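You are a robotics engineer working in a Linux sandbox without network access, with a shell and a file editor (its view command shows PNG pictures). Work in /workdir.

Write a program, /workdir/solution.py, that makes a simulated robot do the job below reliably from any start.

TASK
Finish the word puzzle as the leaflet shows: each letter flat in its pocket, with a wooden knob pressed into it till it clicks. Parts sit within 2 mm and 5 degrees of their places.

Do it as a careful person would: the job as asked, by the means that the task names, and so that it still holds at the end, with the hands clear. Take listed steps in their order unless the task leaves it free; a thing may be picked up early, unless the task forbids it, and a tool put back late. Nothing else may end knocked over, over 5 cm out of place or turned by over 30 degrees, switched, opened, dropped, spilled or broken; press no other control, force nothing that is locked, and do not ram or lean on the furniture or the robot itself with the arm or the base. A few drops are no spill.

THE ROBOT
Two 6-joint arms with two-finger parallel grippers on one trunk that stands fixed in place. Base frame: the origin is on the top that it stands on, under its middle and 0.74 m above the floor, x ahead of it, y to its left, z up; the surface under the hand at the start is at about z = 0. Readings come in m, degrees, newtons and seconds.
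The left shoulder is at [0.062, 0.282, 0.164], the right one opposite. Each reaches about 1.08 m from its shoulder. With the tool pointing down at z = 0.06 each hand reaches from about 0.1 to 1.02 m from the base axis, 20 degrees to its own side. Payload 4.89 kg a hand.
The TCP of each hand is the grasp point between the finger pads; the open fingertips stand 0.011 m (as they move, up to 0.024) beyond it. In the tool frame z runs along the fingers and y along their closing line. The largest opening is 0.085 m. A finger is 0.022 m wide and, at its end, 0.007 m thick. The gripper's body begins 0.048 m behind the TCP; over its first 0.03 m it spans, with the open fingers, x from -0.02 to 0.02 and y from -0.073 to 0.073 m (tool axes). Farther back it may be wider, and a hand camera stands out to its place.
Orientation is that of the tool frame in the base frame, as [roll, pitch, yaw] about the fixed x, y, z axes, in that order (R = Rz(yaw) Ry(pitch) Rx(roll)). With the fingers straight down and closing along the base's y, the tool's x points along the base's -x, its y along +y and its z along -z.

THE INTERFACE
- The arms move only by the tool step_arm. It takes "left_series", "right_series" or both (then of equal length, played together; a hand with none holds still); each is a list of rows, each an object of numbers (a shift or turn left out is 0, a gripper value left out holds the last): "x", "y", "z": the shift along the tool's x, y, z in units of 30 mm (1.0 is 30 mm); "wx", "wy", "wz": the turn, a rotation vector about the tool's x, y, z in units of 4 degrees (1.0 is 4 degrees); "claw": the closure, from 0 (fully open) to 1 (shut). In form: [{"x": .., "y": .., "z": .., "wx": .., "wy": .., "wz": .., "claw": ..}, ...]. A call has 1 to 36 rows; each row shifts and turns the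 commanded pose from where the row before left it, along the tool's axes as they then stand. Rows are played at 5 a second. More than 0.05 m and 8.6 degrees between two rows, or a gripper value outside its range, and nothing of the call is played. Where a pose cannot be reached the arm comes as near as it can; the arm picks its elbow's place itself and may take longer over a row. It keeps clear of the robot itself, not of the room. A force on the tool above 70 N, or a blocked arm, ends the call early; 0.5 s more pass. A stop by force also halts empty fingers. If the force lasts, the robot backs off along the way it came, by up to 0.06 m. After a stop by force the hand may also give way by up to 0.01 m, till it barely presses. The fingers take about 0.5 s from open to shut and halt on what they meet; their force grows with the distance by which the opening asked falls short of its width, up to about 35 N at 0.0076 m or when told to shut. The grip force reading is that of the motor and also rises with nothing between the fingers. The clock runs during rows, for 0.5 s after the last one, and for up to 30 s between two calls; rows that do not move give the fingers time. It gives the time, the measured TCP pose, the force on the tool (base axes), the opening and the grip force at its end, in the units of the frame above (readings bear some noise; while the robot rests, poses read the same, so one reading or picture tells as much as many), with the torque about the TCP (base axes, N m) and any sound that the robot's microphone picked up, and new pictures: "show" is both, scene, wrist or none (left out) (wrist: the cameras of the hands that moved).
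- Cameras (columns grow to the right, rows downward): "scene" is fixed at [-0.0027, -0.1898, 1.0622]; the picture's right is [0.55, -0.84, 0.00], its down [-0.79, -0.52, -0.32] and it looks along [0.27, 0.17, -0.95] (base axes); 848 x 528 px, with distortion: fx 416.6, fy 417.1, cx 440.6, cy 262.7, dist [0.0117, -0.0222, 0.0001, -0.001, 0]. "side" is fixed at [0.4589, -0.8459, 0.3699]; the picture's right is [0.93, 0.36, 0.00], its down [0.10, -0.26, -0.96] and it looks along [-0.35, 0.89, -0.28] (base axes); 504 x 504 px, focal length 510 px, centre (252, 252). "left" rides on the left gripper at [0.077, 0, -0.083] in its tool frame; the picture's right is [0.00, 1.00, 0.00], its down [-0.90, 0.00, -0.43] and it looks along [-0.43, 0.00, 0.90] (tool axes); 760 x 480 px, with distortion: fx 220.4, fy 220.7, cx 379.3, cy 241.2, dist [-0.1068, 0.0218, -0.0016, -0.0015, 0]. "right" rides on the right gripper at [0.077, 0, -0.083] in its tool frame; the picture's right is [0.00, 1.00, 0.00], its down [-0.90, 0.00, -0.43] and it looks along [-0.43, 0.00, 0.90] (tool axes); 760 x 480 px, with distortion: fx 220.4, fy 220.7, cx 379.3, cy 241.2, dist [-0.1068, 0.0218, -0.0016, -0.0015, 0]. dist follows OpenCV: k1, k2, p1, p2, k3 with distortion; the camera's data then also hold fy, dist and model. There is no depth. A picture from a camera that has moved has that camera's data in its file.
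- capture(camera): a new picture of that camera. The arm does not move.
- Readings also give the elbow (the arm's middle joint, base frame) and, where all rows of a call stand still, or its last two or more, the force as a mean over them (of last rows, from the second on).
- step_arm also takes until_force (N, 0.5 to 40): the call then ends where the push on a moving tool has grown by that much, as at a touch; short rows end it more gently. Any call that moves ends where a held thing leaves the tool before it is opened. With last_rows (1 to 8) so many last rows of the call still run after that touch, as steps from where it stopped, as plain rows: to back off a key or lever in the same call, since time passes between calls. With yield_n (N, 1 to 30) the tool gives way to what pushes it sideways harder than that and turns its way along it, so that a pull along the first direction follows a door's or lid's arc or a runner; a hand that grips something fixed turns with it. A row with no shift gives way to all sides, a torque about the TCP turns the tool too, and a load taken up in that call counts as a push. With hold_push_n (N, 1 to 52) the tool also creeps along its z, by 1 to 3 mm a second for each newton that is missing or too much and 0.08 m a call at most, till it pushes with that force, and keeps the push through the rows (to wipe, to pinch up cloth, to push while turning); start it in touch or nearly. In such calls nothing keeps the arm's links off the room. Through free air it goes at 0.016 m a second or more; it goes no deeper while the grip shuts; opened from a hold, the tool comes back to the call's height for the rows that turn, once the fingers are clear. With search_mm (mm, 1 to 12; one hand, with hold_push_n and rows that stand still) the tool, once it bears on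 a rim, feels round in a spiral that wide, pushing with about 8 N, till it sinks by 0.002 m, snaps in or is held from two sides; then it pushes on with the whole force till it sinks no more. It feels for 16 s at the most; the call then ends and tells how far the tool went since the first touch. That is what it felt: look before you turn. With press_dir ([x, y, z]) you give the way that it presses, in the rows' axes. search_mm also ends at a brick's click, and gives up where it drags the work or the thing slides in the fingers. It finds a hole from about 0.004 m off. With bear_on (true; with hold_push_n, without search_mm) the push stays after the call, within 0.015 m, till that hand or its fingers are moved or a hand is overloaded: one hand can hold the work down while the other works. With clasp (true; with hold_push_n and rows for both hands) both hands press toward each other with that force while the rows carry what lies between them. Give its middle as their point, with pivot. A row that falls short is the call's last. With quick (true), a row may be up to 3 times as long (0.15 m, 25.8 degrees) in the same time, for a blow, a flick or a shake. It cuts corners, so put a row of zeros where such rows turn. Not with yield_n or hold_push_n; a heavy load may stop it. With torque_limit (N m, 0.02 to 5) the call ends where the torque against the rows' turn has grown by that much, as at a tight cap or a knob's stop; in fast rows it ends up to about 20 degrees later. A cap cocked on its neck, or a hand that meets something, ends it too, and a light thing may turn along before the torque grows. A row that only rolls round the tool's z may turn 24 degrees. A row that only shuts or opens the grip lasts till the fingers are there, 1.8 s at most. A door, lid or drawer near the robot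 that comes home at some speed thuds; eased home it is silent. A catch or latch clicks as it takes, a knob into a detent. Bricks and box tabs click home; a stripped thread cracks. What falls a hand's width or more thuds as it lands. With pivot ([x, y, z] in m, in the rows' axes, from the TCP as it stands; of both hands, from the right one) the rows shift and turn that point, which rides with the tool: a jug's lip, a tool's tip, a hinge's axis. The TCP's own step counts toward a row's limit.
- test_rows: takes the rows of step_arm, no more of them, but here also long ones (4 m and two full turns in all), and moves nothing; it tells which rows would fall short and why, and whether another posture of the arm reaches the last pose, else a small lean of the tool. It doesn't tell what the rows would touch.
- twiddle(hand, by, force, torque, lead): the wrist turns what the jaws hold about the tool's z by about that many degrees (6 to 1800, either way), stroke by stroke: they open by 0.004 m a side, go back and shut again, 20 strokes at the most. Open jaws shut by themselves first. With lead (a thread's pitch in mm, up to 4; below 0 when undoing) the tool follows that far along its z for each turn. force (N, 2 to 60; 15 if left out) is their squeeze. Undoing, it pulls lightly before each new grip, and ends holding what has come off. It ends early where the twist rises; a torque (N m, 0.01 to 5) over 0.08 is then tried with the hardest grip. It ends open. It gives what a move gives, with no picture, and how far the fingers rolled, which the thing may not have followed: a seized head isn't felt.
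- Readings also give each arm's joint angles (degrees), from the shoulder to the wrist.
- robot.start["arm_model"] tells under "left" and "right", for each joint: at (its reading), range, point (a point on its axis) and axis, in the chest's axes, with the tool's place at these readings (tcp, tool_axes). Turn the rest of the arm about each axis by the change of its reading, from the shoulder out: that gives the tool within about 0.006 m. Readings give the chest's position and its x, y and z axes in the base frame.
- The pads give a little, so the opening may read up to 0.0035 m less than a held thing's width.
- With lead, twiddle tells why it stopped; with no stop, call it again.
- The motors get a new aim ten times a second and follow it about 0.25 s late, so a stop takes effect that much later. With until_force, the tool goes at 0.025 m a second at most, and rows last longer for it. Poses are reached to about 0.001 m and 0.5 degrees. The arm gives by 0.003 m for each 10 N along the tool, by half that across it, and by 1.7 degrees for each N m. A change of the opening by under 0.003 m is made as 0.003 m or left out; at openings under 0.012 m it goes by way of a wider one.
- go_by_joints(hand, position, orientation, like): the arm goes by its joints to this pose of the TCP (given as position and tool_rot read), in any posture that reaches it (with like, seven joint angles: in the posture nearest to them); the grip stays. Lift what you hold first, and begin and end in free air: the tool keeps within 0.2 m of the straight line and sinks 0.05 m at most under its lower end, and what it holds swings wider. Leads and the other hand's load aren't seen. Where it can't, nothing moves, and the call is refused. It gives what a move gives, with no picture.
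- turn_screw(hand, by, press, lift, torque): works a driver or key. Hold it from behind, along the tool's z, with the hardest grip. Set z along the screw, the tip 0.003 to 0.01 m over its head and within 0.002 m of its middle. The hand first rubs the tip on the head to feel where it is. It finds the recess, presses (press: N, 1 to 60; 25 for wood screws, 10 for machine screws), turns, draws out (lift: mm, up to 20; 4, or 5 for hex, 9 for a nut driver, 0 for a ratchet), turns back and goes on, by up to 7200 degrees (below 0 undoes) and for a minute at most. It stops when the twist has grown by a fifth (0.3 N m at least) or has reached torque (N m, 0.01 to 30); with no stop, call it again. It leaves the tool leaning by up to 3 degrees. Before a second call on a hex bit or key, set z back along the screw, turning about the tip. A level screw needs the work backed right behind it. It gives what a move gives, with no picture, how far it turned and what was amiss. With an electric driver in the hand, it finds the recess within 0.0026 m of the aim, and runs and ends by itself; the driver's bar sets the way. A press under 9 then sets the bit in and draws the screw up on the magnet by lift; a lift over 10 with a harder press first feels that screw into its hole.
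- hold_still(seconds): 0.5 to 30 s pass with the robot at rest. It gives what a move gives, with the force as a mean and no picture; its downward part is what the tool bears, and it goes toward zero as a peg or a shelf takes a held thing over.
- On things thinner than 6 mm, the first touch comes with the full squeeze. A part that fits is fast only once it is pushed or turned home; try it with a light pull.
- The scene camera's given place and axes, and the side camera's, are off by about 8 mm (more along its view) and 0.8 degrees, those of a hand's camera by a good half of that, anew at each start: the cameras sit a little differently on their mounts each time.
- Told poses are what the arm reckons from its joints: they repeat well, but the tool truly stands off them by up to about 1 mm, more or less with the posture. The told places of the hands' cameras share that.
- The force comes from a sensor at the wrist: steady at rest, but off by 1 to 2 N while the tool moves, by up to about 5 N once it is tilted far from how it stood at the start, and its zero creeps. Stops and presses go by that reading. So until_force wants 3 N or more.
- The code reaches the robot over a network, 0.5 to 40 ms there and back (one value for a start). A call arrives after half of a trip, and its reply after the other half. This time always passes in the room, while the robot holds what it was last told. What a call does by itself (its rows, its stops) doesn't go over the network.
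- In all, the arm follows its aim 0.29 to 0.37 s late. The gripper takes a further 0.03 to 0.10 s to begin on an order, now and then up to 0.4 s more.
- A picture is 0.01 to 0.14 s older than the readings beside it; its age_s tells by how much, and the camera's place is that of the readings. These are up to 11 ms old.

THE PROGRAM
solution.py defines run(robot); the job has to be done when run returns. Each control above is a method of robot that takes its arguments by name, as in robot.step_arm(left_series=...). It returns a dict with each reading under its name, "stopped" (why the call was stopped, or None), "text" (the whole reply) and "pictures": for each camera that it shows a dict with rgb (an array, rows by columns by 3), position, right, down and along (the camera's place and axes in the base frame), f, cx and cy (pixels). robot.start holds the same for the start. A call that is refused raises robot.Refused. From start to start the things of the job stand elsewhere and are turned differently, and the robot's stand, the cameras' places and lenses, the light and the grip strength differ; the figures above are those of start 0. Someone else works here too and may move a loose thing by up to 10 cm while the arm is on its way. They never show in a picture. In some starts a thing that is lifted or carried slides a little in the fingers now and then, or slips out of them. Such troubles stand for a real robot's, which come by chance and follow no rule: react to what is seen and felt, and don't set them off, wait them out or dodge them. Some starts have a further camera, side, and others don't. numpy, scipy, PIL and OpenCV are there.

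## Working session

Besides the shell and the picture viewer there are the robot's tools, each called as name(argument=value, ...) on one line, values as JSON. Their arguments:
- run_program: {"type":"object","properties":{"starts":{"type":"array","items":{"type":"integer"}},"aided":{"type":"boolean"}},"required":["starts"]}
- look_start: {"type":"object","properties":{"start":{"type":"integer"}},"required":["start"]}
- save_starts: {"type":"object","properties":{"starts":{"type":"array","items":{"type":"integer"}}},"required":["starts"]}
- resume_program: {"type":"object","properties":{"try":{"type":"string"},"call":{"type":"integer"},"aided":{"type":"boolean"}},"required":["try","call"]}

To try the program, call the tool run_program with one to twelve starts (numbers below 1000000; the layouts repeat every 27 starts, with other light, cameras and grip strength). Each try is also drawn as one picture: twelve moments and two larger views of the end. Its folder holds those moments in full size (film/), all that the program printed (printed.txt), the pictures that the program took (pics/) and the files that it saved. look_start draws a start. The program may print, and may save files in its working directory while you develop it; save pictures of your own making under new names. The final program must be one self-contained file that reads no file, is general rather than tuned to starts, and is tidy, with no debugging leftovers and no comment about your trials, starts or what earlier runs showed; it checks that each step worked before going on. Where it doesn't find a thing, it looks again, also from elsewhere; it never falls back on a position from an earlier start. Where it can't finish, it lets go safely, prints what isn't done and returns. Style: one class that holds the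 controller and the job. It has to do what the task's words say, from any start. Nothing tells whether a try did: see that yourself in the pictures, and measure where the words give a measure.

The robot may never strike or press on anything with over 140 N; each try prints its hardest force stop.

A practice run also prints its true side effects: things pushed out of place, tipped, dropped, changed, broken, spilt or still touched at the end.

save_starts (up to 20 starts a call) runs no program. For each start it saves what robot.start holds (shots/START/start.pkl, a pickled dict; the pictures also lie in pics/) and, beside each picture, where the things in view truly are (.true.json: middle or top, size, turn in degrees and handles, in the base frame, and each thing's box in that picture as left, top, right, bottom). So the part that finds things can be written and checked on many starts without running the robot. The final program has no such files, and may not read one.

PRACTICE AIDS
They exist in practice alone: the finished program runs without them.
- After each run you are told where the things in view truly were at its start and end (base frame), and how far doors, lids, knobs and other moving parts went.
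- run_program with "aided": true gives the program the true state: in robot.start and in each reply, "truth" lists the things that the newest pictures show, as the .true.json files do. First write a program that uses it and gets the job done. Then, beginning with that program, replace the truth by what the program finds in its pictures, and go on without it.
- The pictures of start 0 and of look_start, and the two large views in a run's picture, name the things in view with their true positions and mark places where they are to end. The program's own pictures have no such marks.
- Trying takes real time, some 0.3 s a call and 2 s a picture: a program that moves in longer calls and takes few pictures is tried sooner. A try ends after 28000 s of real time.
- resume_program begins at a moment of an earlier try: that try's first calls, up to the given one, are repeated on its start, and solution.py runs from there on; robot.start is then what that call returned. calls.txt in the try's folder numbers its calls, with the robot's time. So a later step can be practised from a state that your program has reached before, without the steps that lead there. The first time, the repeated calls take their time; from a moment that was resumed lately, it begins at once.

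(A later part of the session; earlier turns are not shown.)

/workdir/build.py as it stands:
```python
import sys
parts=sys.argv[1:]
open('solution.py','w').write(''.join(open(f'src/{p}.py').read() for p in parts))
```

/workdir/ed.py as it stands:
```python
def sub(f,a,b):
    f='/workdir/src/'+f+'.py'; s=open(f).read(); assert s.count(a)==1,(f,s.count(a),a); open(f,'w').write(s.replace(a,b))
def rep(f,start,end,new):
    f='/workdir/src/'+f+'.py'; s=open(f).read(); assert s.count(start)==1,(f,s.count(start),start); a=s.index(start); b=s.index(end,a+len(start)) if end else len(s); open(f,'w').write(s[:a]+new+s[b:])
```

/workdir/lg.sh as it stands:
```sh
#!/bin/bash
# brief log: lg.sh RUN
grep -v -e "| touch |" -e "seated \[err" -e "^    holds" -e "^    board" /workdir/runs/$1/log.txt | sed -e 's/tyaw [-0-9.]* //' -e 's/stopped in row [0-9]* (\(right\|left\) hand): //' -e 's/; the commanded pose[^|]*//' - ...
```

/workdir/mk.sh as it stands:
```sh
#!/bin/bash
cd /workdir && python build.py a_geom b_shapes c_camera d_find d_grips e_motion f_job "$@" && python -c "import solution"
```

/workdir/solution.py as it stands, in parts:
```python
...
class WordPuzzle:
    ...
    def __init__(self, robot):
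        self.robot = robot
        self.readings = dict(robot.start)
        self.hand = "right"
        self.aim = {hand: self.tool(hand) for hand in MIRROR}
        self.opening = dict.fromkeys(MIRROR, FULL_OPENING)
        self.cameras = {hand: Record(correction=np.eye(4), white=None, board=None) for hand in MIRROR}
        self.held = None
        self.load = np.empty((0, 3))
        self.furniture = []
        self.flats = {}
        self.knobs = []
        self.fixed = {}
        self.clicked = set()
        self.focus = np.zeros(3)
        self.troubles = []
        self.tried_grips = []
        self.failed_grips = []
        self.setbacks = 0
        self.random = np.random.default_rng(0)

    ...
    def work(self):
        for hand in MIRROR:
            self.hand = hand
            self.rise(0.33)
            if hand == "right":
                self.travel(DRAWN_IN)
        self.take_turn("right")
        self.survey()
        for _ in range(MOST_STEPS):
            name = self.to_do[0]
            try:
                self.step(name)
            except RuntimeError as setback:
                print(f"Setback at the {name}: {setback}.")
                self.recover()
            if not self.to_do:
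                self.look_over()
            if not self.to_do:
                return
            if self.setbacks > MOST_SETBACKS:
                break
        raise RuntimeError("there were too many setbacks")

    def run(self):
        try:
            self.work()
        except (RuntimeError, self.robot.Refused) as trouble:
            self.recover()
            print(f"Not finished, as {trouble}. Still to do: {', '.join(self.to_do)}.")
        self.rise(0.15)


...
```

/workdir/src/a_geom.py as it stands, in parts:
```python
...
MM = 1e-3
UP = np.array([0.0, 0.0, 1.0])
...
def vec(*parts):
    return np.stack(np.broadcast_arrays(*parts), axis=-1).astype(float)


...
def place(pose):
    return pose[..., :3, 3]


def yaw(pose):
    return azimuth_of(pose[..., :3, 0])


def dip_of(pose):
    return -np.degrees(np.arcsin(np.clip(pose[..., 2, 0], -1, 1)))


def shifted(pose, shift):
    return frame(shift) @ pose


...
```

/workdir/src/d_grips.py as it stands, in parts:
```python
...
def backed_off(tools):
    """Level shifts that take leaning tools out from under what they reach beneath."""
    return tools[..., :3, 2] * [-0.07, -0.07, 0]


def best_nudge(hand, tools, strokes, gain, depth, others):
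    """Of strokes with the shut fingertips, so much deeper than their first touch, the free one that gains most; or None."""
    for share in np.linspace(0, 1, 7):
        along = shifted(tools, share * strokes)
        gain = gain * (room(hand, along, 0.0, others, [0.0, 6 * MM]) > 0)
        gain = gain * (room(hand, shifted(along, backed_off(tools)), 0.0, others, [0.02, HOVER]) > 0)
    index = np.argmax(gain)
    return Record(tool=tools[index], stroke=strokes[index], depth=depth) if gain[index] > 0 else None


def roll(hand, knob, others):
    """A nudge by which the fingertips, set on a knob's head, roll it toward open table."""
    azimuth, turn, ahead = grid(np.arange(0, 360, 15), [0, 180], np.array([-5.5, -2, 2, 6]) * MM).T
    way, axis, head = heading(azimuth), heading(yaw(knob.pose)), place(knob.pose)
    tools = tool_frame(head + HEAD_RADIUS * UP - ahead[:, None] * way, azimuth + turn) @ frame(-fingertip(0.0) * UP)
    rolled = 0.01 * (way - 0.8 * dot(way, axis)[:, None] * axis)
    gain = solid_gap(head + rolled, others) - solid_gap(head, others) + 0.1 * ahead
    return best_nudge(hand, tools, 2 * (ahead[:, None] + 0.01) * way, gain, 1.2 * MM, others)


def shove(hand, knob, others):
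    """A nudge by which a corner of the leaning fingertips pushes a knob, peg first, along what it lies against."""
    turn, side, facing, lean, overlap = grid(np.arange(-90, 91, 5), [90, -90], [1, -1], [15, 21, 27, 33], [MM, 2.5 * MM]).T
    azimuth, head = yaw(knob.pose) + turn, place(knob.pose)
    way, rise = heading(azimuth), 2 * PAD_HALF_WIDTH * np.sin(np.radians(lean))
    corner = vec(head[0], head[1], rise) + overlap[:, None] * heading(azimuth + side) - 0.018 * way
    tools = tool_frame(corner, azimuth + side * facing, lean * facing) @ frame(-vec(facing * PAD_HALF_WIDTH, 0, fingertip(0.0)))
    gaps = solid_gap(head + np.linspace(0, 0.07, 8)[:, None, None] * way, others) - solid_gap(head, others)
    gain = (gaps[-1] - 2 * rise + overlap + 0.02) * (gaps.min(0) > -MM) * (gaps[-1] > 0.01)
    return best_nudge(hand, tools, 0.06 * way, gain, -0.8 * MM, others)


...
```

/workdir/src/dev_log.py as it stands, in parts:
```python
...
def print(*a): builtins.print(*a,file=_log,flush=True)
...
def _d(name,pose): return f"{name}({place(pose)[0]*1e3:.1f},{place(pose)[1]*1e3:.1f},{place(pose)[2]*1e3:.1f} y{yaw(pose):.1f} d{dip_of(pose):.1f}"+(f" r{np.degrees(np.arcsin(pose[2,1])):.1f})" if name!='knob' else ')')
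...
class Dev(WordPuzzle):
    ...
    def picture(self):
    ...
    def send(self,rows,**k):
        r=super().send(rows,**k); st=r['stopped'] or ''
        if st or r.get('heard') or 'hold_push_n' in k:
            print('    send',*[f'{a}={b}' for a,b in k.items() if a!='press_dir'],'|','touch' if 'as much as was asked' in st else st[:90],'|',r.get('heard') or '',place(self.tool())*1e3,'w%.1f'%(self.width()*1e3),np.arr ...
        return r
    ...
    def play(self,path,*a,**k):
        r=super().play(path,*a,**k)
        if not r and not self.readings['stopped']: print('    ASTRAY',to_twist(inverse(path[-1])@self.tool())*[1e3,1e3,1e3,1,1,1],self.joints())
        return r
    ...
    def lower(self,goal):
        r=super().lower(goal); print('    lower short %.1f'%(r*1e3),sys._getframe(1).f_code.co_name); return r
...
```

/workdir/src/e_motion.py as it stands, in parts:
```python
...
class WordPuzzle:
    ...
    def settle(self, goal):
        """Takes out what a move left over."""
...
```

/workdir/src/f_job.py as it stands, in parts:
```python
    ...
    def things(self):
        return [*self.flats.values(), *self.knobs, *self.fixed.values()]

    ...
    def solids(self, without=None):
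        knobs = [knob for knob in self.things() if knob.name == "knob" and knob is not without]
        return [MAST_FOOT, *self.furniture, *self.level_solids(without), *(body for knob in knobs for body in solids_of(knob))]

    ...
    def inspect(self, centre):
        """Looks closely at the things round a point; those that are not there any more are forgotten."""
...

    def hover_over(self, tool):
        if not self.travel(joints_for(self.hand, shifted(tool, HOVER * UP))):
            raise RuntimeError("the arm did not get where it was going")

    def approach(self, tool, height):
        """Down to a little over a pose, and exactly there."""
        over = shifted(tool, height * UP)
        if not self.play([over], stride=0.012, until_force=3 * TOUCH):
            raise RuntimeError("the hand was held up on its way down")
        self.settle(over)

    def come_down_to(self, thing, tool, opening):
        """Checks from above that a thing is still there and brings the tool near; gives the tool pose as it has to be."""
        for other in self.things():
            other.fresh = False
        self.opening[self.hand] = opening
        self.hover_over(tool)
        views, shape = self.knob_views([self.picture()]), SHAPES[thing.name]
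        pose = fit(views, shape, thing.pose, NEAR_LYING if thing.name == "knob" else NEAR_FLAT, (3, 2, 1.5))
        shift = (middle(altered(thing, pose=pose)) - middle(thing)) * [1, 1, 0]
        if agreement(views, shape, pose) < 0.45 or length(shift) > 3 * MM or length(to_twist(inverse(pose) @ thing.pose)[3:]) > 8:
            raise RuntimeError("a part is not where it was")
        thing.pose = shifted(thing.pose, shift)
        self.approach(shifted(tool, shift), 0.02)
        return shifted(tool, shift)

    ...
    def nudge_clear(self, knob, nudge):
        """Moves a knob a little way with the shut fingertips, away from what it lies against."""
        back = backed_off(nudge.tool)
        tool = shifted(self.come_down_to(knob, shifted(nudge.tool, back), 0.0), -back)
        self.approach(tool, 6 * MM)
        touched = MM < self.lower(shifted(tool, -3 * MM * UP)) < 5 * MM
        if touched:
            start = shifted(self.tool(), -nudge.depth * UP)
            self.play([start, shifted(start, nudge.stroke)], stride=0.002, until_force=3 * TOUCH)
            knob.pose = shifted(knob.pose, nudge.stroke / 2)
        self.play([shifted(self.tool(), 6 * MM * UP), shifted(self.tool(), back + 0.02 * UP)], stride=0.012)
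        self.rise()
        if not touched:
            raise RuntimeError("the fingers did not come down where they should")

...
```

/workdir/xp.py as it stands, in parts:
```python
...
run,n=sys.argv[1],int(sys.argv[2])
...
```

```bash
cd /workdir && ./lg.sh 020_start7 160 | grep -n -E "knob\((3|4)[0-9]\.[0-9],-3|PRESSED" | head -8; ./lg.sh 020_start7 160 | grep -B8 -m1 -E "knob\((3|4)[0-9]\.[0-9],-3"
```

```text
32:PRESSED P True 173.2
67:PRESSED L True 335.6
180:PRESSED A True 963.3
219: knob(39.6,-35.5,7.8 y49.9 d7.0) [err [-0.7 -0.7 -0.3] tilt 83]
220:take right knob(39.6,-35.5,7.8 y49.9 d7.0) az140 lean52 w28.3 open40.3 cost13.1 v195
224: knob(39.2,-35.1,7.9 y49.0 d6.9) [err [-0.9 -0.4 -0.2] tilt 83]
227: knob(40.2,-36.0,7.9 y49.2 d6.6) [err [ 0. -1.3 -0.1] tilt 83]
228:take left knob(40.2,-36.0,7.9 y49.2 d6.6) az127 lean52 w28.3 open40.3 cost10.8 v207
 send until_force=15.0 | the held thing left the tool| [185.5 -36.9 61.3] w0.0 [1. 0.8 2.1]
Setback at the Y: the hand was held up on its way down.
inspect [167.6 -37.3 10.5] v172-174 t1159.2
inspect [202.7 20.9 18.5] v175-177 t1165.3
inspect [158.7 90.9 18.3] v178-180 t1170.5
inspect [ 204.7 -351.1 7. ] v181-183 t1180.8
scan 8 P(164.3,172.9,5.0 y-89.0 d-0.0 r0.0) L(163.8,109.5,5.0 y-90.0 d-0.0 r0.0) A(162.7,26.6,5.0 y-91.2 d-0.0 r0.0) Y(162.5,-37.2,5.0 y-89.7 d-0.0 r0.0) block(
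inspect [ 46.5 -25.5 7. ] v192-194 t1212.6
 knob(39.6,-35.5,7.8 y49.9 d7.0) [err [-0.7 -0.7 -0.3] tilt 83]
```

```bash
cd /workdir && python xp.py 020_start7 194
```

```text
resume at call 846
```

resume_program(try="020_start7", call=846)

```text
start 7: the program ran to its end; ended at 1486 s after 170 calls; force stops 0; side effects: none; picture: runs/034_start7/film.png
truly, at the start (base frame, m): red letter middle [0.367, -0.044, 0.006], turned 11.0 degrees; yellow letter middle [0.371, 0.131, 0.006], turned 19.0 degrees; green letter middle [0.34, 0.261, 0.006], turned 49.0 degrees; blue letter middle [0.265, -0.223, 0.006], turned 36.0 degrees; wooden knob middle [0.088, 0.17, 0.006], turned 155.0 degrees; wooden knob middle [0.294, -0.138, 0.006], turned 11.0 degrees; wooden knob middle [0.076, -0.175, 0.006], turned 134.0 degrees; wooden knob middle [0.214, 0.129, 0.017], turned -174.0 degrees; leaflet middle [0.534, 0.109, 0.133], turned -93.0 degrees; brown supply box middle [0.52, 0.58, 0.05], turned -85.0 degrees; white supply box middle [0.25, 0.56, 0.028], turned -87.0 degrees; knob block middle [0.285, 0.06, 0.009], turned -90.0 degrees
truly, at the end (base frame, m): red letter middle [0.165, 0.157, 0.011], turned -89.0 degrees; yellow letter middle [0.164, 0.095, 0.011], turned -90.0 degrees; green letter middle [0.164, 0.027, 0.011], turned -91.0 degrees; blue letter middle [0.163, -0.037, 0.011], turned -90.0 degrees; wooden knob middle [0.157, 0.109, 0.024], turned 14.0 degrees; wooden knob middle [0.058, 0.011, 0.007], turned 15.0 degrees; wooden knob middle [0.178, 0.027, 0.024], turned -61.0 degrees; wooden knob middle [0.159, 0.172, 0.024], turned 85.0 degrees; puzzle board middle [0.164, 0.059, 0.006], turned -90.0 degrees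; knob block middle [0.285, 0.06, 0.009], turned -90.0 degrees; leaflet middle [0.534, 0.109, 0.133], turned -93.0 degrees
CRASH                        ~~~~~~~~^^
  File "solution.py", line 1810, in resume
    self.take_turn=take_turn; self.work()
                              ~~~~~~~~~^^
  File "solution.py", line 1726, in work
    raise RuntimeError("there were too many setbacks")
RuntimeError: there were too many setbacks

done PLA t 1485.8 pics 273
```

```bash
cd /workdir && ./lg.sh 034_start7 200 | head -70
```

```text
inspect [ 46.5 -25.5 7. ] v195-197 t1217.4
 Y(162.5,-37.2,5.0 y-89.7 d-0.0 r0.0) seated 
 knob(39.5,-35.5,8.0 y48.9 d7.1) 
SHOVE right knob(39.5,-35.5,8.0 y48.9 d7.1) [35.4 48.5 -0. ] az144 lean33 v198
 lower short 3.0 nudge_clear
inspect [62.7 -5.2 7.1] v199-201 t1263.2
 knob(59.1,1.1,7.9 y99.7 d6.4) 
SHOVE right knob(59.1,1.1,7.9 y99.7 d6.4) [-4.9 59.8 -0. ] az-175 lean27 v202
 <come 0.00>Setback at the Y: a part is not where it was.
inspect [57.7 9. 7. ] v203-205 t1275.2
 knob(58.8,1.3,7.9 y99.3 d6.6) 
SHOVE right knob(58.8,1.3,7.9 y99.3 d6.6) [-4.5 59.8 -0. ] az-176 lean27 v206
 <come 0.00>Setback at the Y: a part is not where it was.
inspect [57.6 9.1 7. ] v207-209 t1287.8
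 knob(58.7,1.0,7.9 y99.1 d7.0) 
SHOVE right knob(58.7,1.0,7.9 y99.1 d7.0) [-4.3 59.8 -0. ] az-176 lean27 v210
 <come 0.00>Setback at the Y: a part is not where it was.
inspect [ 196.5 -361.5 7. ] v211-213 t1301.2
inspect [158.5 94.5 18.7] v214-216 t1309.1
inspect [57.4 8.8 6.9] v217-219 t1319.4
 knob(58.7,1.1,7.7 y98.8 d7.0) 
SHOVE right knob(58.7,1.1,7.7 y98.8 d7.0) [-4. 59.9 -0. ] az-176 lean27 v220
 <come 0.00>Setback at the Y: a part is not where it was.
inspect [57.5 9. 6.7] v221-223 t1330.7
 knob(58.6,1.2,7.9 y98.7 d6.6) 
SHOVE right knob(58.6,1.2,7.9 y98.7 d6.6) [-3.9 59.9 -0. ] az-176 lean27 v224
 <come 0.00>Setback at the Y: a part is not where it was.
inspect [57.4 9.1 7. ] v225-227 t1342.7
 knob(58.9,1.2,8.2 y99.1 d6.5) 
SHOVE right knob(58.9,1.2,8.2 y99.1 d6.5) [-4.3 59.8 -0. ] az-176 lean27 v228
 <come 0.00>Setback at the Y: a part is not where it was.
inspect [57.6 9. 7.3] v229-231 t1360.6
 knob(58.8,1.1,7.9 y99.2 d6.2) 
SHOVE right knob(58.8,1.1,7.9 y99.2 d6.2) [-4.3 59.8 -0. ] az-176 lean27 v232
 <come 0.00>Setback at the Y: a part is not where it was.
inspect [57.5 9. 7. ] v233-235 t1371.6
scan 8 P(164.3,172.9,5.0 y-89.0 d-0.0 r0.0) L(163.8,109.5,5.0 y-90.0 d-0.0 r0.0) A(162.7,26.6,5.0 y-91.2 d-0.0 r0.0) Y(162.5,-37.2,5.0 y-89.7 d-0.0 r0.0) block(284.5,59.8,-0.0 y-90.1 d0.0 r-0.0) k[ 17
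inspect [ 172.4 -385.2 7. ] v244-246 t1404.2
scan 8 P(164.3,172.9,5.0 y-89.0 d-0.0 r0.0) L(163.8,109.5,5.0 y-90.0 d-0.0 r0.0) A(162.7,26.6,5.0 y-91.2 d-0.0 r0.0) Y(162.5,-37.2,5.0 y-89.7 d-0.0 r0.0) block(284.5,59.8,-0.0 y-90.1 d0.0 r-0.0) k[ 18
inspect [ 180.4 -395.2 7. ] v255-257 t1437.1
scan 8 P(164.3,172.9,5.0 y-89.0 d-0.0 r0.0) L(163.8,109.5,5.0 y-90.0 d-0.0 r0.0) A(162.7,26.6,5.0 y-91.2 d-0.0 r0.0) Y(162.5,-37.2,5.0 y-89.7 d-0.0 r0.0) block(284.5,59.8,-0.0 y-90.1 d0.0 r-0.0) k[52.
inspect [ 166.4 -411.2 7. ] v266-268 t1469.5
inspect [52.4 4.8 7. ] v269-271 t1478.0
 knob(58.6,1.3,8.0 y99.6 d6.8) 
SHOVE right knob(58.6,1.3,8.0 y99.6 d6.8) [-4.8 59.8 -0. ] az-175 lean27 v272
 <come 0.00>Setback at the Y: a part is not where it was.
Traceback (most recent call last):
 File "solution.py", line 1831, in run
 try: experiment(c)
 ~~~~~~~~~~^^^
 File "solution.py", line 1834, in experiment
 def experiment(c): c.resume()
 ~~~~~~~~^^
 File "solution.py", line 1810, in resume
 self.take_turn=take_turn; self.work()
 ~~~~~~~~~^^
 File "solution.py", line 1726, in work
 raise RuntimeError("there were too many setbacks")
RuntimeError: there were too many setbacks
```

```bash
cd /workdir && python - <<'E'
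from ed import *
sub('f_job','''    def hover_over(self, tool):
        if not''','''    def hover_over(self, tool):
        for thing in self.things():
            thing.fresh = False
        if not''')
sub('f_job','''        for other in self.things():
            other.fresh = False
        self.opening[self.hand] = opening
''','''        self.opening[self.hand] = opening
''')
sub('f_job','''        back = backed_off(nudge.tool)
        tool = shifted(self.come_down_to(knob, shifted(nudge.tool, back), 0.0), -back)
        self.approach(tool, 6 * MM)
        touched = MM < self.lower(shifted(tool, -3 * MM * UP)) < 5 * MM
''','''        back, self.opening[self.hand] = backed_off(nudge.tool), 0.0
        self.hover_over(shifted(nudge.tool, back))
        self.approach(shifted(nudge.tool, back), 0.02)
        self.approach(nudge.tool, 6 * MM)
        touched = MM < self.lower(shifted(nudge.tool, -3 * MM * UP)) < 5 * MM
''')
E
python xp.py 020_start7 194
```

```text
resume at call 846
```

resume_program(try="020_start7", call=846)

```text
start 7: the program ran to its end; ended at 1402 s after 116 calls; force stops 1, the hardest at 70 N; side effects: none; picture: runs/035_start7/film.png
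truly, at the start (base frame, m): red letter middle [0.367, -0.044, 0.006], turned 11.0 degrees; yellow letter middle [0.371, 0.131, 0.006], turned 19.0 degrees; green letter middle [0.34, 0.261, 0.006], turned 49.0 degrees; blue letter middle [0.265, -0.223, 0.006], turned 36.0 degrees; wooden knob middle [0.088, 0.17, 0.006], turned 155.0 degrees; wooden knob middle [0.294, -0.138, 0.006], turned 11.0 degrees; wooden knob middle [0.076, -0.175, 0.006], turned 134.0 degrees; wooden knob middle [0.214, 0.129, 0.017], turned -174.0 degrees; leaflet middle [0.534, 0.109, 0.133], turned -93.0 degrees; brown supply box middle [0.52, 0.58, 0.05], turned -85.0 degrees; white supply box middle [0.25, 0.56, 0.028], turned -87.0 degrees; knob block middle [0.285, 0.06, 0.009], turned -90.0 degrees
truly, at the end (base frame, m): red letter middle [0.165, 0.157, 0.011], turned -89.0 degrees; yellow letter middle [0.165, 0.095, 0.011], turned -90.0 degrees; green letter middle [0.164, 0.027, 0.011], turned -91.0 degrees; blue letter middle [0.164, -0.037, 0.011], turned -90.0 degrees; wooden knob middle [0.157, 0.109, 0.024], turned 14.0 degrees; wooden knob middle [0.164, -0.037, 0.024], turned -15.0 degrees; wooden knob middle [0.178, 0.027, 0.024], turned -61.0 degrees; wooden knob middle [0.159, 0.172, 0.024], turned 85.0 degrees; puzzle board middle [0.164, 0.059, 0.006], turned -90.0 degrees; knob block middle [0.285, 0.06, 0.009], turned -90.0 degrees; leaflet middle [0.534, 0.109, 0.133], turned -93.0 degrees
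done PLAY t 1401.6 pics 216
```

```bash
cd /workdir && ./lg.sh 035_start7 200 | head -70
```

```text
inspect [ 46.5 -25.5 7. ] v195-197 t1217.4
 Y(162.5,-37.2,5.0 y-89.7 d-0.0 r0.0) seated 
 knob(39.5,-35.5,8.0 y49.0 d7.1) 
SHOVE right knob(39.5,-35.5,8.0 y49.0 d7.1) [35.3 48.6 -0. ] az144 lean33 v198
 send until_force=5.0 | the force on the tool passed its limit at 70 N (the reading | [ 46.6 -62.4 26.1] w0.0 [1.1 1. 2.5]
 lower short 2.8 nudge_clear
inspect [62.3 -5.2 7. ] v198-200 t1259.6
 knob(62.0,3.9,8.3 y91.0 d6.1) 
SHOVE right knob(62.0,3.9,8.3 y91.0 d6.1) [-6.2 59.7 -0. ] az-174 lean21 v201
 lower short 2.6 nudge_clear
inspect [58.7 41.6 7.4] v201-203 t1296.4
 knob(53.4,54.4,7.9 y106.0 d8.2) 
take right knob(53.4,54.4,7.9 y106.0 d8.2) az-94 lean40 w15.0 open27.0 cost7.3 v204
 <come 1.00> lower short -0.1 take
 lower short 3.4 set_down
inspect [290.4 240.1 6.3] v205-207 t1325.4
 knob(284.1,236.1,7.6 y14.6 d7.1) 
take right knob(284.1,236.1,7.6 y14.6 d7.1) az15 lean45 w15.0 open27.0 cost4.3 v208
 <come 1.00> lower short 0.8 take
 <look 0.99> <look 0.99> in hand v209 w14.4 [ 0.7 0.1 0. -0. -0.1 0.8] knob(162.6,-37.1,87.9 y96.6 d89.0) 
 lower short 6.1 stand_in
 lower short 3.2 stand_in
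 send hold_push_n=8 | | [179.1 -27.2 50.6] w14.4 [-0.2 0.3 7.3]
inspect [167.7 -37.2 10.5] v210-212 t1370.2
 Y(162.7,-37.6,5.0 y-90.0 d-0.0 r0.0) seated 
 knob(162.3,-37.4,36.7 y157.6 d82.7) 
press Y
 lower short 6.9 press
 send hold_push_n=8 | | [162.6 -37.4 65.8] w0.0 [-0.2 0.3 7.7]
 send hold_push_n=14 | | [162.9 -37.3 65.5] w0.0 [-0.3 0.5 13.7]
 send hold_push_n=19 | | [162.8 -36.9 64.3] w0.0 [-0.5 0.1 18.8]
 send hold_push_n=24 | | snap [162.5 -38.3 61.2] w0.0 [-1.6 -1. 22.7]
 ASTRAY [-0.1 1.1 8.5 -0.5 0. -0. ] [ 55.2 0. 136.2 136.1 90.2 -110.1]
 lower short 2.2 press
PRESSED Y True 1396.6
 <look 0.99> <look 0.98> <look 0.99> <look 0.99>
```

```bash
cd /workdir && grep -n -i -B6 -A4 "70 N" runs/035_start7/calls.txt | cut -c1-420; grep -n "70 N" runs/035_start7/log.txt | cut -c1-300
```

```text
5:    send until_force=5.0 | stopped in row 3 (right hand): the force on the tool passed its limit at 70 N (the reading |  [ 46.6 -62.4  26.1] w0.0 [1.1 1.  2.5]
```

```bash
cd /workdir && ls runs/035_start7 | head; sed -n 845,865p runs/035_start7/calls.txt | cut -c1-420; grep -l "passed its limit" runs/*/log.txt | head -20; grep -h "passed its limit" runs/0[12]*/log.txt | cut -c1-200 | head
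```

```text
calls.txt
film
film.png
log.txt
pics
printed.txt
solution.py
v_195.pkl
v_196.pkl
v_197.pkl
845 1212.6 s step_arm
846 1212.6 s capture
847 1214.0 s step_arm
848 1214.0 s capture
849 1215.7 s step_arm
850 1215.7 s capture
851 1217.4 s step_arm
852 1217.4 s capture
853 1228.9 s step_arm
854 1229.9 s step_arm
855 1232.1 s step_arm
856 1233.3 s step_arm
857 1234.5 s step_arm
858 1235.7 s step_arm
859 1238.3 s step_arm
860 1239.4 s step_arm
861 1240.4 s step_arm
862 1247.6 s step_arm
863 1249.6 s step_arm
864 1251.0 s step_arm
865 1253.8 s step_arm
runs/035_start7/log.txt
```

```bash
cd /workdir && cat > e_sh.py <<'E'
def experiment(c):
    c.inspect(vec(.0465,-.0255,.007))
    knob=c.knobs[0]; n=shove('right',knob,c.solids(knob)); builtins.print(_d('knob',knob.pose),yaw(n.tool),dip_of(n.tool),place(n.tool)*1e3)
    back, c.opening[c.hand] = backed_off(n.tool), 0.0
    c.hover_over(shifted(n.tool, back)); c.approach(shifted(n.tool, back), 0.02); c.approach(n.tool, 6 * MM)
    for h in (5,4,3,2,1,0,-1):
        c.play([shifted(n.tool,h*MM*UP)],stride=.001); r=c.send([{}]*2)
        builtins.print(h,place(c.tool())*1e3,np.array(r['right_wrist_force']),np.array(r['right_torque'])*100,r['stopped'])
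    c.picture(); c.play([shifted(n.tool,6*MM*UP)])
    for i in range(3):
        c.play([shifted(n.tool, -3 * MM * UP)], stride=0.005, until_force=5.); builtins.print(c.readings['stopped'],place(c.tool())*1e3,np.array(c.readings['right_wrist_force']))
        c.play([shifted(n.tool,6*MM*UP)]); c.settle(shifted(n.tool,6*MM*UP))
E
python xp.py 020_start7 194 e_sh.py
```

```text
resume at call 846
```

resume_program(try="020_start7", call=846)

```text
start 7: the program ran to its end; ended at 1274 s after 45 calls; force stops 0; side effects: none; picture: runs/036_start7/film.png
truly, at the start (base frame, m): red letter middle [0.367, -0.044, 0.006], turned 11.0 degrees; yellow letter middle [0.371, 0.131, 0.006], turned 19.0 degrees; green letter middle [0.34, 0.261, 0.006], turned 49.0 degrees; blue letter middle [0.265, -0.223, 0.006], turned 36.0 degrees; wooden knob middle [0.088, 0.17, 0.006], turned 155.0 degrees; wooden knob middle [0.294, -0.138, 0.006], turned 11.0 degrees; wooden knob middle [0.076, -0.175, 0.006], turned 134.0 degrees; wooden knob middle [0.214, 0.129, 0.017], turned -174.0 degrees; leaflet middle [0.534, 0.109, 0.133], turned -93.0 degrees; brown supply box middle [0.52, 0.58, 0.05], turned -85.0 degrees; white supply box middle [0.25, 0.56, 0.028], turned -87.0 degrees; knob block middle [0.285, 0.06, 0.009], turned -90.0 degrees
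truly, at the end (base frame, m): red letter middle [0.165, 0.157, 0.011], turned -89.0 degrees; yellow letter middle [0.164, 0.095, 0.011], turned -90.0 degrees; green letter middle [0.164, 0.027, 0.011], turned -91.0 degrees; blue letter middle [0.163, -0.037, 0.011], turned -90.0 degrees; wooden knob middle [0.157, 0.109, 0.024], turned 14.0 degrees; wooden knob middle [0.046, -0.028, 0.007], turned -17.0 degrees; wooden knob middle [0.178, 0.027, 0.024], turned -61.0 degrees; wooden knob middle [0.159, 0.172, 0.024], turned 85.0 degrees; puzzle board middle [0.164, 0.059, 0.006], turned -90.0 degrees; knob block middle [0.285, 0.06, 0.009], turned -90.0 degrees; brown supply box middle [0.26, -0.44, 0.028], turned -94.0 degrees
knob(39.5,-35.5,8.0 y49.1 d7.1) 144.08034804320368 -33.0 [ 46.3 -62.7  26.3]
5 [ 46.8 -62.5  31.6] [1.3 0.5 1. ] [-11.  11.  11.] None
4 [ 46.9 -62.7  31. ] [0.9 0.6 1.1] [-12.   6.   9.] None
3 [ 46.8 -62.6  29.7] [0.7 0.2 1.2] [-8.  1.  6.] None
2 [ 46.7 -62.8  28.7] [1.2 0.1 1.6] [-10.   6.   8.] None
1 [ 47.  -62.7  27.7] [1.1 0.6 1.5] [-13.   7.   8.] None
0 [ 46.8 -62.5  26.6] [1.5 0.4 1.4] [-13.  11.   8.] None
-1 [ 47.  -62.7  26.3] [1.5 0.  3. ] [-11.   6.   8.] None
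stopped in row 4 (right hand): the force on the tool changed by as much as was asked; the commanded pose now lies on the row's line, as far along as the tool got [ 47.2 -62.9  25.9] [1.6 0.4 1.2]
stopped in row 4 (right hand): the force on the tool changed by as much as was asked; the commanded pose now lies on the row's line, as far along as the tool got [ 46.7 -62.3  26.2] [1.1 0.5 1.1]
stopped in row 4 (right hand): the force on the tool changed by as much as was asked; the commanded pose now lies on the row's line, as far along as the tool got [ 47.  -62.1  26.1] [ 2.  -0.7  2.9]
done PLA t 1274.4 pics 199
```

```bash
cd /workdir && python - <<'E'
from ed import *
sub('d_grips','''    """Of strokes with the shut fingertips, so much deeper than their first touch, the free one that gains most; or None."""''','''    """Of strokes with the shut fingertips, which first feel so much deeper, the free one that gains most; or None."""''')
sub('d_grips','* way, gain, 1.2 * MM, others)','* way, gain, 3 * MM, others)')
sub('d_grips','0.06 * way, gain, -0.8 * MM, others)','0.06 * way, gain, 0.0, others)')
sub('d_grips','corner = vec(head[0], head[1], rise) +','corner = vec(head[0], head[1], rise + 0.8 * MM) +')
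sub('f_job','''        touched = MM < self.lower(shifted(nudge.tool, -3 * MM * UP)) < 5 * MM
        if touched:
            start = shifted(self.tool(), -nudge.depth * UP)
''','''        placed = abs(self.lower(shifted(nudge.tool, -nudge.depth * UP)) - nudge.depth) < 2 * MM
        if placed:
            start = shifted(self.tool(), -0.4 * nudge.depth * UP)
''')
sub('f_job','        if not touched:\n','        if not placed:\n')
E
python xp.py 020_start7 194
```

```text
resume at call 846
```

resume_program(try="020_start7", call=846)

```text
start 7: the program ran to its end; ended at 1407 s after 118 calls; force stops 0; side effects: none; picture: runs/037_start7/film.png
truly, at the start (base frame, m): red letter middle [0.367, -0.044, 0.006], turned 11.0 degrees; yellow letter middle [0.371, 0.131, 0.006], turned 19.0 degrees; green letter middle [0.34, 0.261, 0.006], turned 49.0 degrees; blue letter middle [0.265, -0.223, 0.006], turned 36.0 degrees; wooden knob middle [0.088, 0.17, 0.006], turned 155.0 degrees; wooden knob middle [0.294, -0.138, 0.006], turned 11.0 degrees; wooden knob middle [0.076, -0.175, 0.006], turned 134.0 degrees; wooden knob middle [0.214, 0.129, 0.017], turned -174.0 degrees; leaflet middle [0.534, 0.109, 0.133], turned -93.0 degrees; brown supply box middle [0.52, 0.58, 0.05], turned -85.0 degrees; white supply box middle [0.25, 0.56, 0.028], turned -87.0 degrees; knob block middle [0.285, 0.06, 0.009], turned -90.0 degrees
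truly, at the end (base frame, m): red letter middle [0.165, 0.157, 0.011], turned -89.0 degrees; yellow letter middle [0.164, 0.095, 0.011], turned -90.0 degrees; green letter middle [0.164, 0.027, 0.011], turned -91.0 degrees; blue letter middle [0.163, -0.037, 0.011], turned -90.0 degrees; wooden knob middle [0.157, 0.109, 0.024], turned 14.0 degrees; wooden knob middle [0.163, -0.037, 0.024], turned 4.0 degrees; wooden knob middle [0.178, 0.027, 0.024], turned -61.0 degrees; wooden knob middle [0.159, 0.172, 0.024], turned 85.0 degrees; puzzle board middle [0.164, 0.059, 0.006], turned -90.0 degrees; knob block middle [0.285, 0.06, 0.009], turned -90.0 degrees; leaflet middle [0.534, 0.109, 0.133], turned -93.0 degrees
done PLAY t 1406.7 pics 216
```

```bash
cd /workdir && ./lg.sh 037_start7 200 | head -40; grep -h -A3 "ROLL" runs/0[23]*/log.txt | grep -v "031_\|^--" | cut -c1-150 | head -60
```

```text
inspect [ 46.5 -25.5 7. ] v195-197 t1217.4
 Y(162.5,-37.2,5.0 y-89.7 d-0.0 r0.0) seated 
 knob(39.5,-35.5,8.0 y49.0 d7.1) 
SHOVE right knob(39.5,-35.5,8.0 y49.0 d7.1) [35.3 48.5 -0. ] az144 lean33 v198
 lower short -0.5 nudge_clear
inspect [62.4 -5.3 7. ] v198-200 t1262.9
 knob(60.2,2.2,8.1 y91.7 d6.4) 
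SHOVE right knob(60.2,2.2,8.1 y91.7 d6.4) [-7. 59.6 -0. ] az-173 lean27 v201
 lower short 0.3 nudge_clear
inspect [56.4 40. 7.2] v201-203 t1299.7
 knob(52.1,52.4,8.0 y101.2 d7.7) 
take right knob(52.1,52.4,8.0 y101.2 d7.7) az-99 lean20 w15.0 open27.0 cost8.0 v204
 <come 0.99> lower short 0.0 take
 lower short 3.9 set_down
inspect [290. 240.1 6.4] v205-207 t1328.2
 knob(292.5,231.2,7.9 y76.1 d7.0) 
take right knob(292.5,231.2,7.9 y76.1 d7.0) az76 lean52 w15.0 open27.0 cost3.1 v208
 <come 1.00> lower short 0.1 take
 <look 0.99> <look 0.98> in hand v209 w14.7 [ 0.2 0.1 -0. 0. 0.3 0.6] knob(162.4,-37.9,89.2 y179.0 d89.5) 
 lower short 5.8 stand_in
 lower short 3.1 stand_in
 send hold_push_n=8 | | [167. -20.6 51.7] w14.7 [-1.3 -0.2 7.4]
inspect [167.7 -37.2 10.5] v210-212 t1377.0
 Y(162.4,-37.2,5.0 y-90.0 d-0.0 r0.0) seated 
 knob(162.3,-35.9,37.6 y-138.8 d86.0) 
press Y
 lower short 7.7 press
 send hold_push_n=8 | | [162.7 -36.8 66.4] w0.0 [-0. 0.2 7.5]
 send hold_push_n=14 | | [162.6 -37.1 65.7] w0.0 [ 0.2 -0.1 13.5]
 send hold_push_n=19 | | [161.8 -36.7 64.2] w0.0 [ 0.4 -0.3 18.7]
 send hold_push_n=24 | | snap [162.6 -37.1 61.6] w0.0 [-1.1 -0.8 23. ]
 ASTRAY [-0. -1.4 8.7 0.1 -0.1 -0. ] [ 55.1 -0.1 136.4 136.6 89.9 85. ]
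 lower short 2.4 press
PRESSED Y True 1402.3
 <look 0.99> <look 0.99> <look 0.99> <look 0.99>
ROLL knob(303.0,4.7,7.8 y-120.3 d6.7) [-9.  0. -0.] v80
 <come 0.99>    lower short 1.6 roll_clear
inspect [294.7  -2.    6.9] v81-83 t569.4
    knob(299.1,6.0,8.0 y-117.2 d6.5)  [err [-1.  -0.9 -0. ] tyaw 129.0 tilt 83]
ROLL knob(299.1,6.0,8.0 y-117.2 d6.5) [-15.5  -4.1  -0. ] v84
 <come 1.00>    lower short 1.7 roll_clear
inspect [287.9  -3.2   7.1] v85-87 t591.8
    knob(291.0,6.9,7.6 y-111.1 d8.1)  [err [-1.2 -1.4 -0.7] tyaw -14.0 tilt 83]
ROLL knob(425.2,150.2,7.8 y117.8 d6.7) [24.  0. -0.] v22
 <come 1.00>    lower short 1.8 roll_clear
inspect [433.4 157.3   6.9] v23-25 t130.3
    knob(437.5,159.5,8.2 y105.8 d6.5)  [err [-0.9  0.1  0.2] tyaw 13.0 tilt 83]
ROLL knob(404.2,234.4,7.3 y89.8 d8.1) [ 8.7 -2.3 -0. ] v81
 <come 1.00>    send until_force=5.0 | touch |  [408.1 233.   38.4] w0.0 [-0.8 -0.1  4.1]
    lower short 2.1 roll_clear
inspect [407.7 241.3   6.2] v82-84 t583.2
ROLL knob(309.6,-31.0,8.1 y143.9 d7.1) [-22.6  22.6  -0. ] v93
 <come 1.00>    send until_force=5.0 | touch |  [314.4 -35.1  38.9] w0.0 [ 0.1 -0.7  4.5]
    send until_force=5.0 | touch |  [314.3 -35.6  38.7] w0.0 [ 0.3 -1.   5.5]
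    lower short 1.9 roll_clear
ROLL knob(309.6,-29.7,7.7 y144.1 d7.0) [-22.6  22.6  -0. ] v97
 <come 1.00>    send until_force=5.0 | touch |  [313.6 -33.7  38.9] w0.0 [ 0.3 -0.6  4. ]
    lower short 2.2 roll_clear
inspect [291.8 -13.7   6.7] v98-100 t585.1
ROLL knob(306.1,-9.9,7.8 y50.9 d6.3) [ 0. 32. -0.] v101
 <come 1.00>    send until_force=5.0 | touch |  [304.9 -16.   39. ] w0.0 [-1.1 -0.5  4.5]
    send until_force=5.0 | touch |  [305.3 -16.3  39.1] w0.0 [-1.4 -0.3  5.9]
    lower short 2.6 roll_clear
ROLL knob(304.1,-7.0,8.2 y48.1 d7.5) [ 0. 32. -0.] v105
 <come 1.00>    send until_force=5.0 | touch |  [303.4 -13.5  38.8] w0.0 [-0.7 -0.8  4.1]
    send until_force=5.0 | touch |  [303.4 -13.5  38.7] w0.0 [-0.8 -0.8  5.4]
    lower short 1.8 roll_clear
ROLL knob(302.2,-3.1,8.1 y43.2 d6.4) [ 0. 32. -0.] v109
 <come 1.00>    send until_force=5.0 | touch |  [301.7  -8.6  38.7] w0.0 [-1.5 -0.9  6.1]
    send until_force=5.0 | touch |  [302.4  -9.1  38.8] w0.0 [-1.3 -0.1  5.3]
    lower short 2.0 roll_clear
ROLL knob(192.7,57.9,7.9 y77.9 d-11.5) [-30.9  -8.3  -0. ] v22
 <come 0.88>    send until_force=5.0 | touch |  [198.9  59.6  39.2] w0.0 [-0.7  0.4  2.9]
    lower short 2.2 roll_clear
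inspect [179.   61.3   9.5] v23-25 t129.8
ROLL knob(304.1,3.7,7.8 y-120.4 d6.9) [-9.  0. -0.] v82
 <come 0.99>    lower short 1.5 roll_clear
inspect [295.7  -3.3   6.9] v83-85 t557.4
    knob(299.7,3.9,7.7 y-115.6 d7.0)  [err [-0.2 -2.1 -0.4] tyaw 131.0 tilt 83]
ROLL knob(299.7,3.9,7.7 y-115.6 d7.0) [-15.5  -4.1  -0. ] v86
 <come 1.00>    lower short 1.4 roll_clear
inspect [288.8  -5.4   6.8] v87-89 t581.5
    knob(295.1,1.3,8.4 y-108.4 d5.8)  [err [ 0.3 -2.2  0.4] tyaw 40.0 tilt 83]
ROLL knob(303.4,62.0,8.0 y-146.8 d6.1) [-8.7  2.3 -0. ] v117
 <come 0.82>    lower short 1.3 roll_clear
inspect [292.2  59.    7.1] v118-120 t796.3
    knob(303.8,54.5,7.3 y177.0 d-11.3)  
ROLL knob(303.8,54.5,7.3 y177.0 d-11.3) [-9.  0. -0.] v121
 <come 0.85>    send until_force=5.0 | touch |  [298.   55.2  38.1] w0.0 [-1.8  1.   7.5]
    send until_force=5.0 | touch |  [297.9  55.   38.4] w0.0 [-0.2  1.2  4.8]
    lower short 2.4 roll_clear
ROLL knob(288.6,51.8,7.9 y21.3 d6.7) [  8.3 -30.9  -0. ] v125
 <come 0.83>    send until_force=5.0 | touch |  [287.   58.7  38.8] w0.0 [-0.5  1.1  3.3]
    send until_force=5.0 | touch |  [287.1  59.1  38.7] w0.0 [-0.9  1.   5. ]
    lower short 2.0 roll_clear
```

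```bash
cd /workdir && python - <<'E'
from ed import *
sub('e_motion','''        self.robot = robot
''','''        self.robot = robot
        self.mishaps = (RuntimeError, ValueError, robot.Refused)
''')
sub('f_job','            except RuntimeError as setback:','            except self.mishaps as setback:')
sub('f_job','        except (RuntimeError, self.robot.Refused) as trouble:','        except self.mishaps as trouble:')
E
./mk.sh; awk 'length>125{print FILENAME": "FNR": "length}' solution.py; cp -r src src_bak7; ./mk.sh dev_log; cat sm.sh
```

```text
solution.py: 401: 128
solution.py: 541: 128
solution.py: 743: 130
solution.py: 788: 128
solution.py: 912: 130
solution.py: 913: 127
solution.py: 935: 127
solution.py: 1038: 128
solution.py: 1294: 127
solution.py: 1342: 133
solution.py: 1382: 128
solution.py: 1427: 133
solution.py: 1454: 130
solution.py: 1534: 128
solution.py: 1570: 126
solution.py: 1586: 126
solution.py: 1657: 128
#!/bin/bash
# sm.sh RUNNUMBER: setbacks per start
for d in /workdir/runs/$1_*; do f=$d/log.txt; echo "== ${d##*_}: takes $(grep -c '^take' $f) rolls $(grep -c ROLL $f) left $(grep -c 'take left' $f) noclick $(grep -c 'PRESSED . False' $f) drops $(grep -c 'left the tool' $f) scans $(grep -c '^scan' $f) tf $(grep -c 'travel failed' $f) pecks $(grep -c 'short.*stand_in' $f) lay $(grep -c 'short.*lay_in' $f)"; grep -o 'Setback.*' $f | sed 's/Setback at the//' | uniq -c; done
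```

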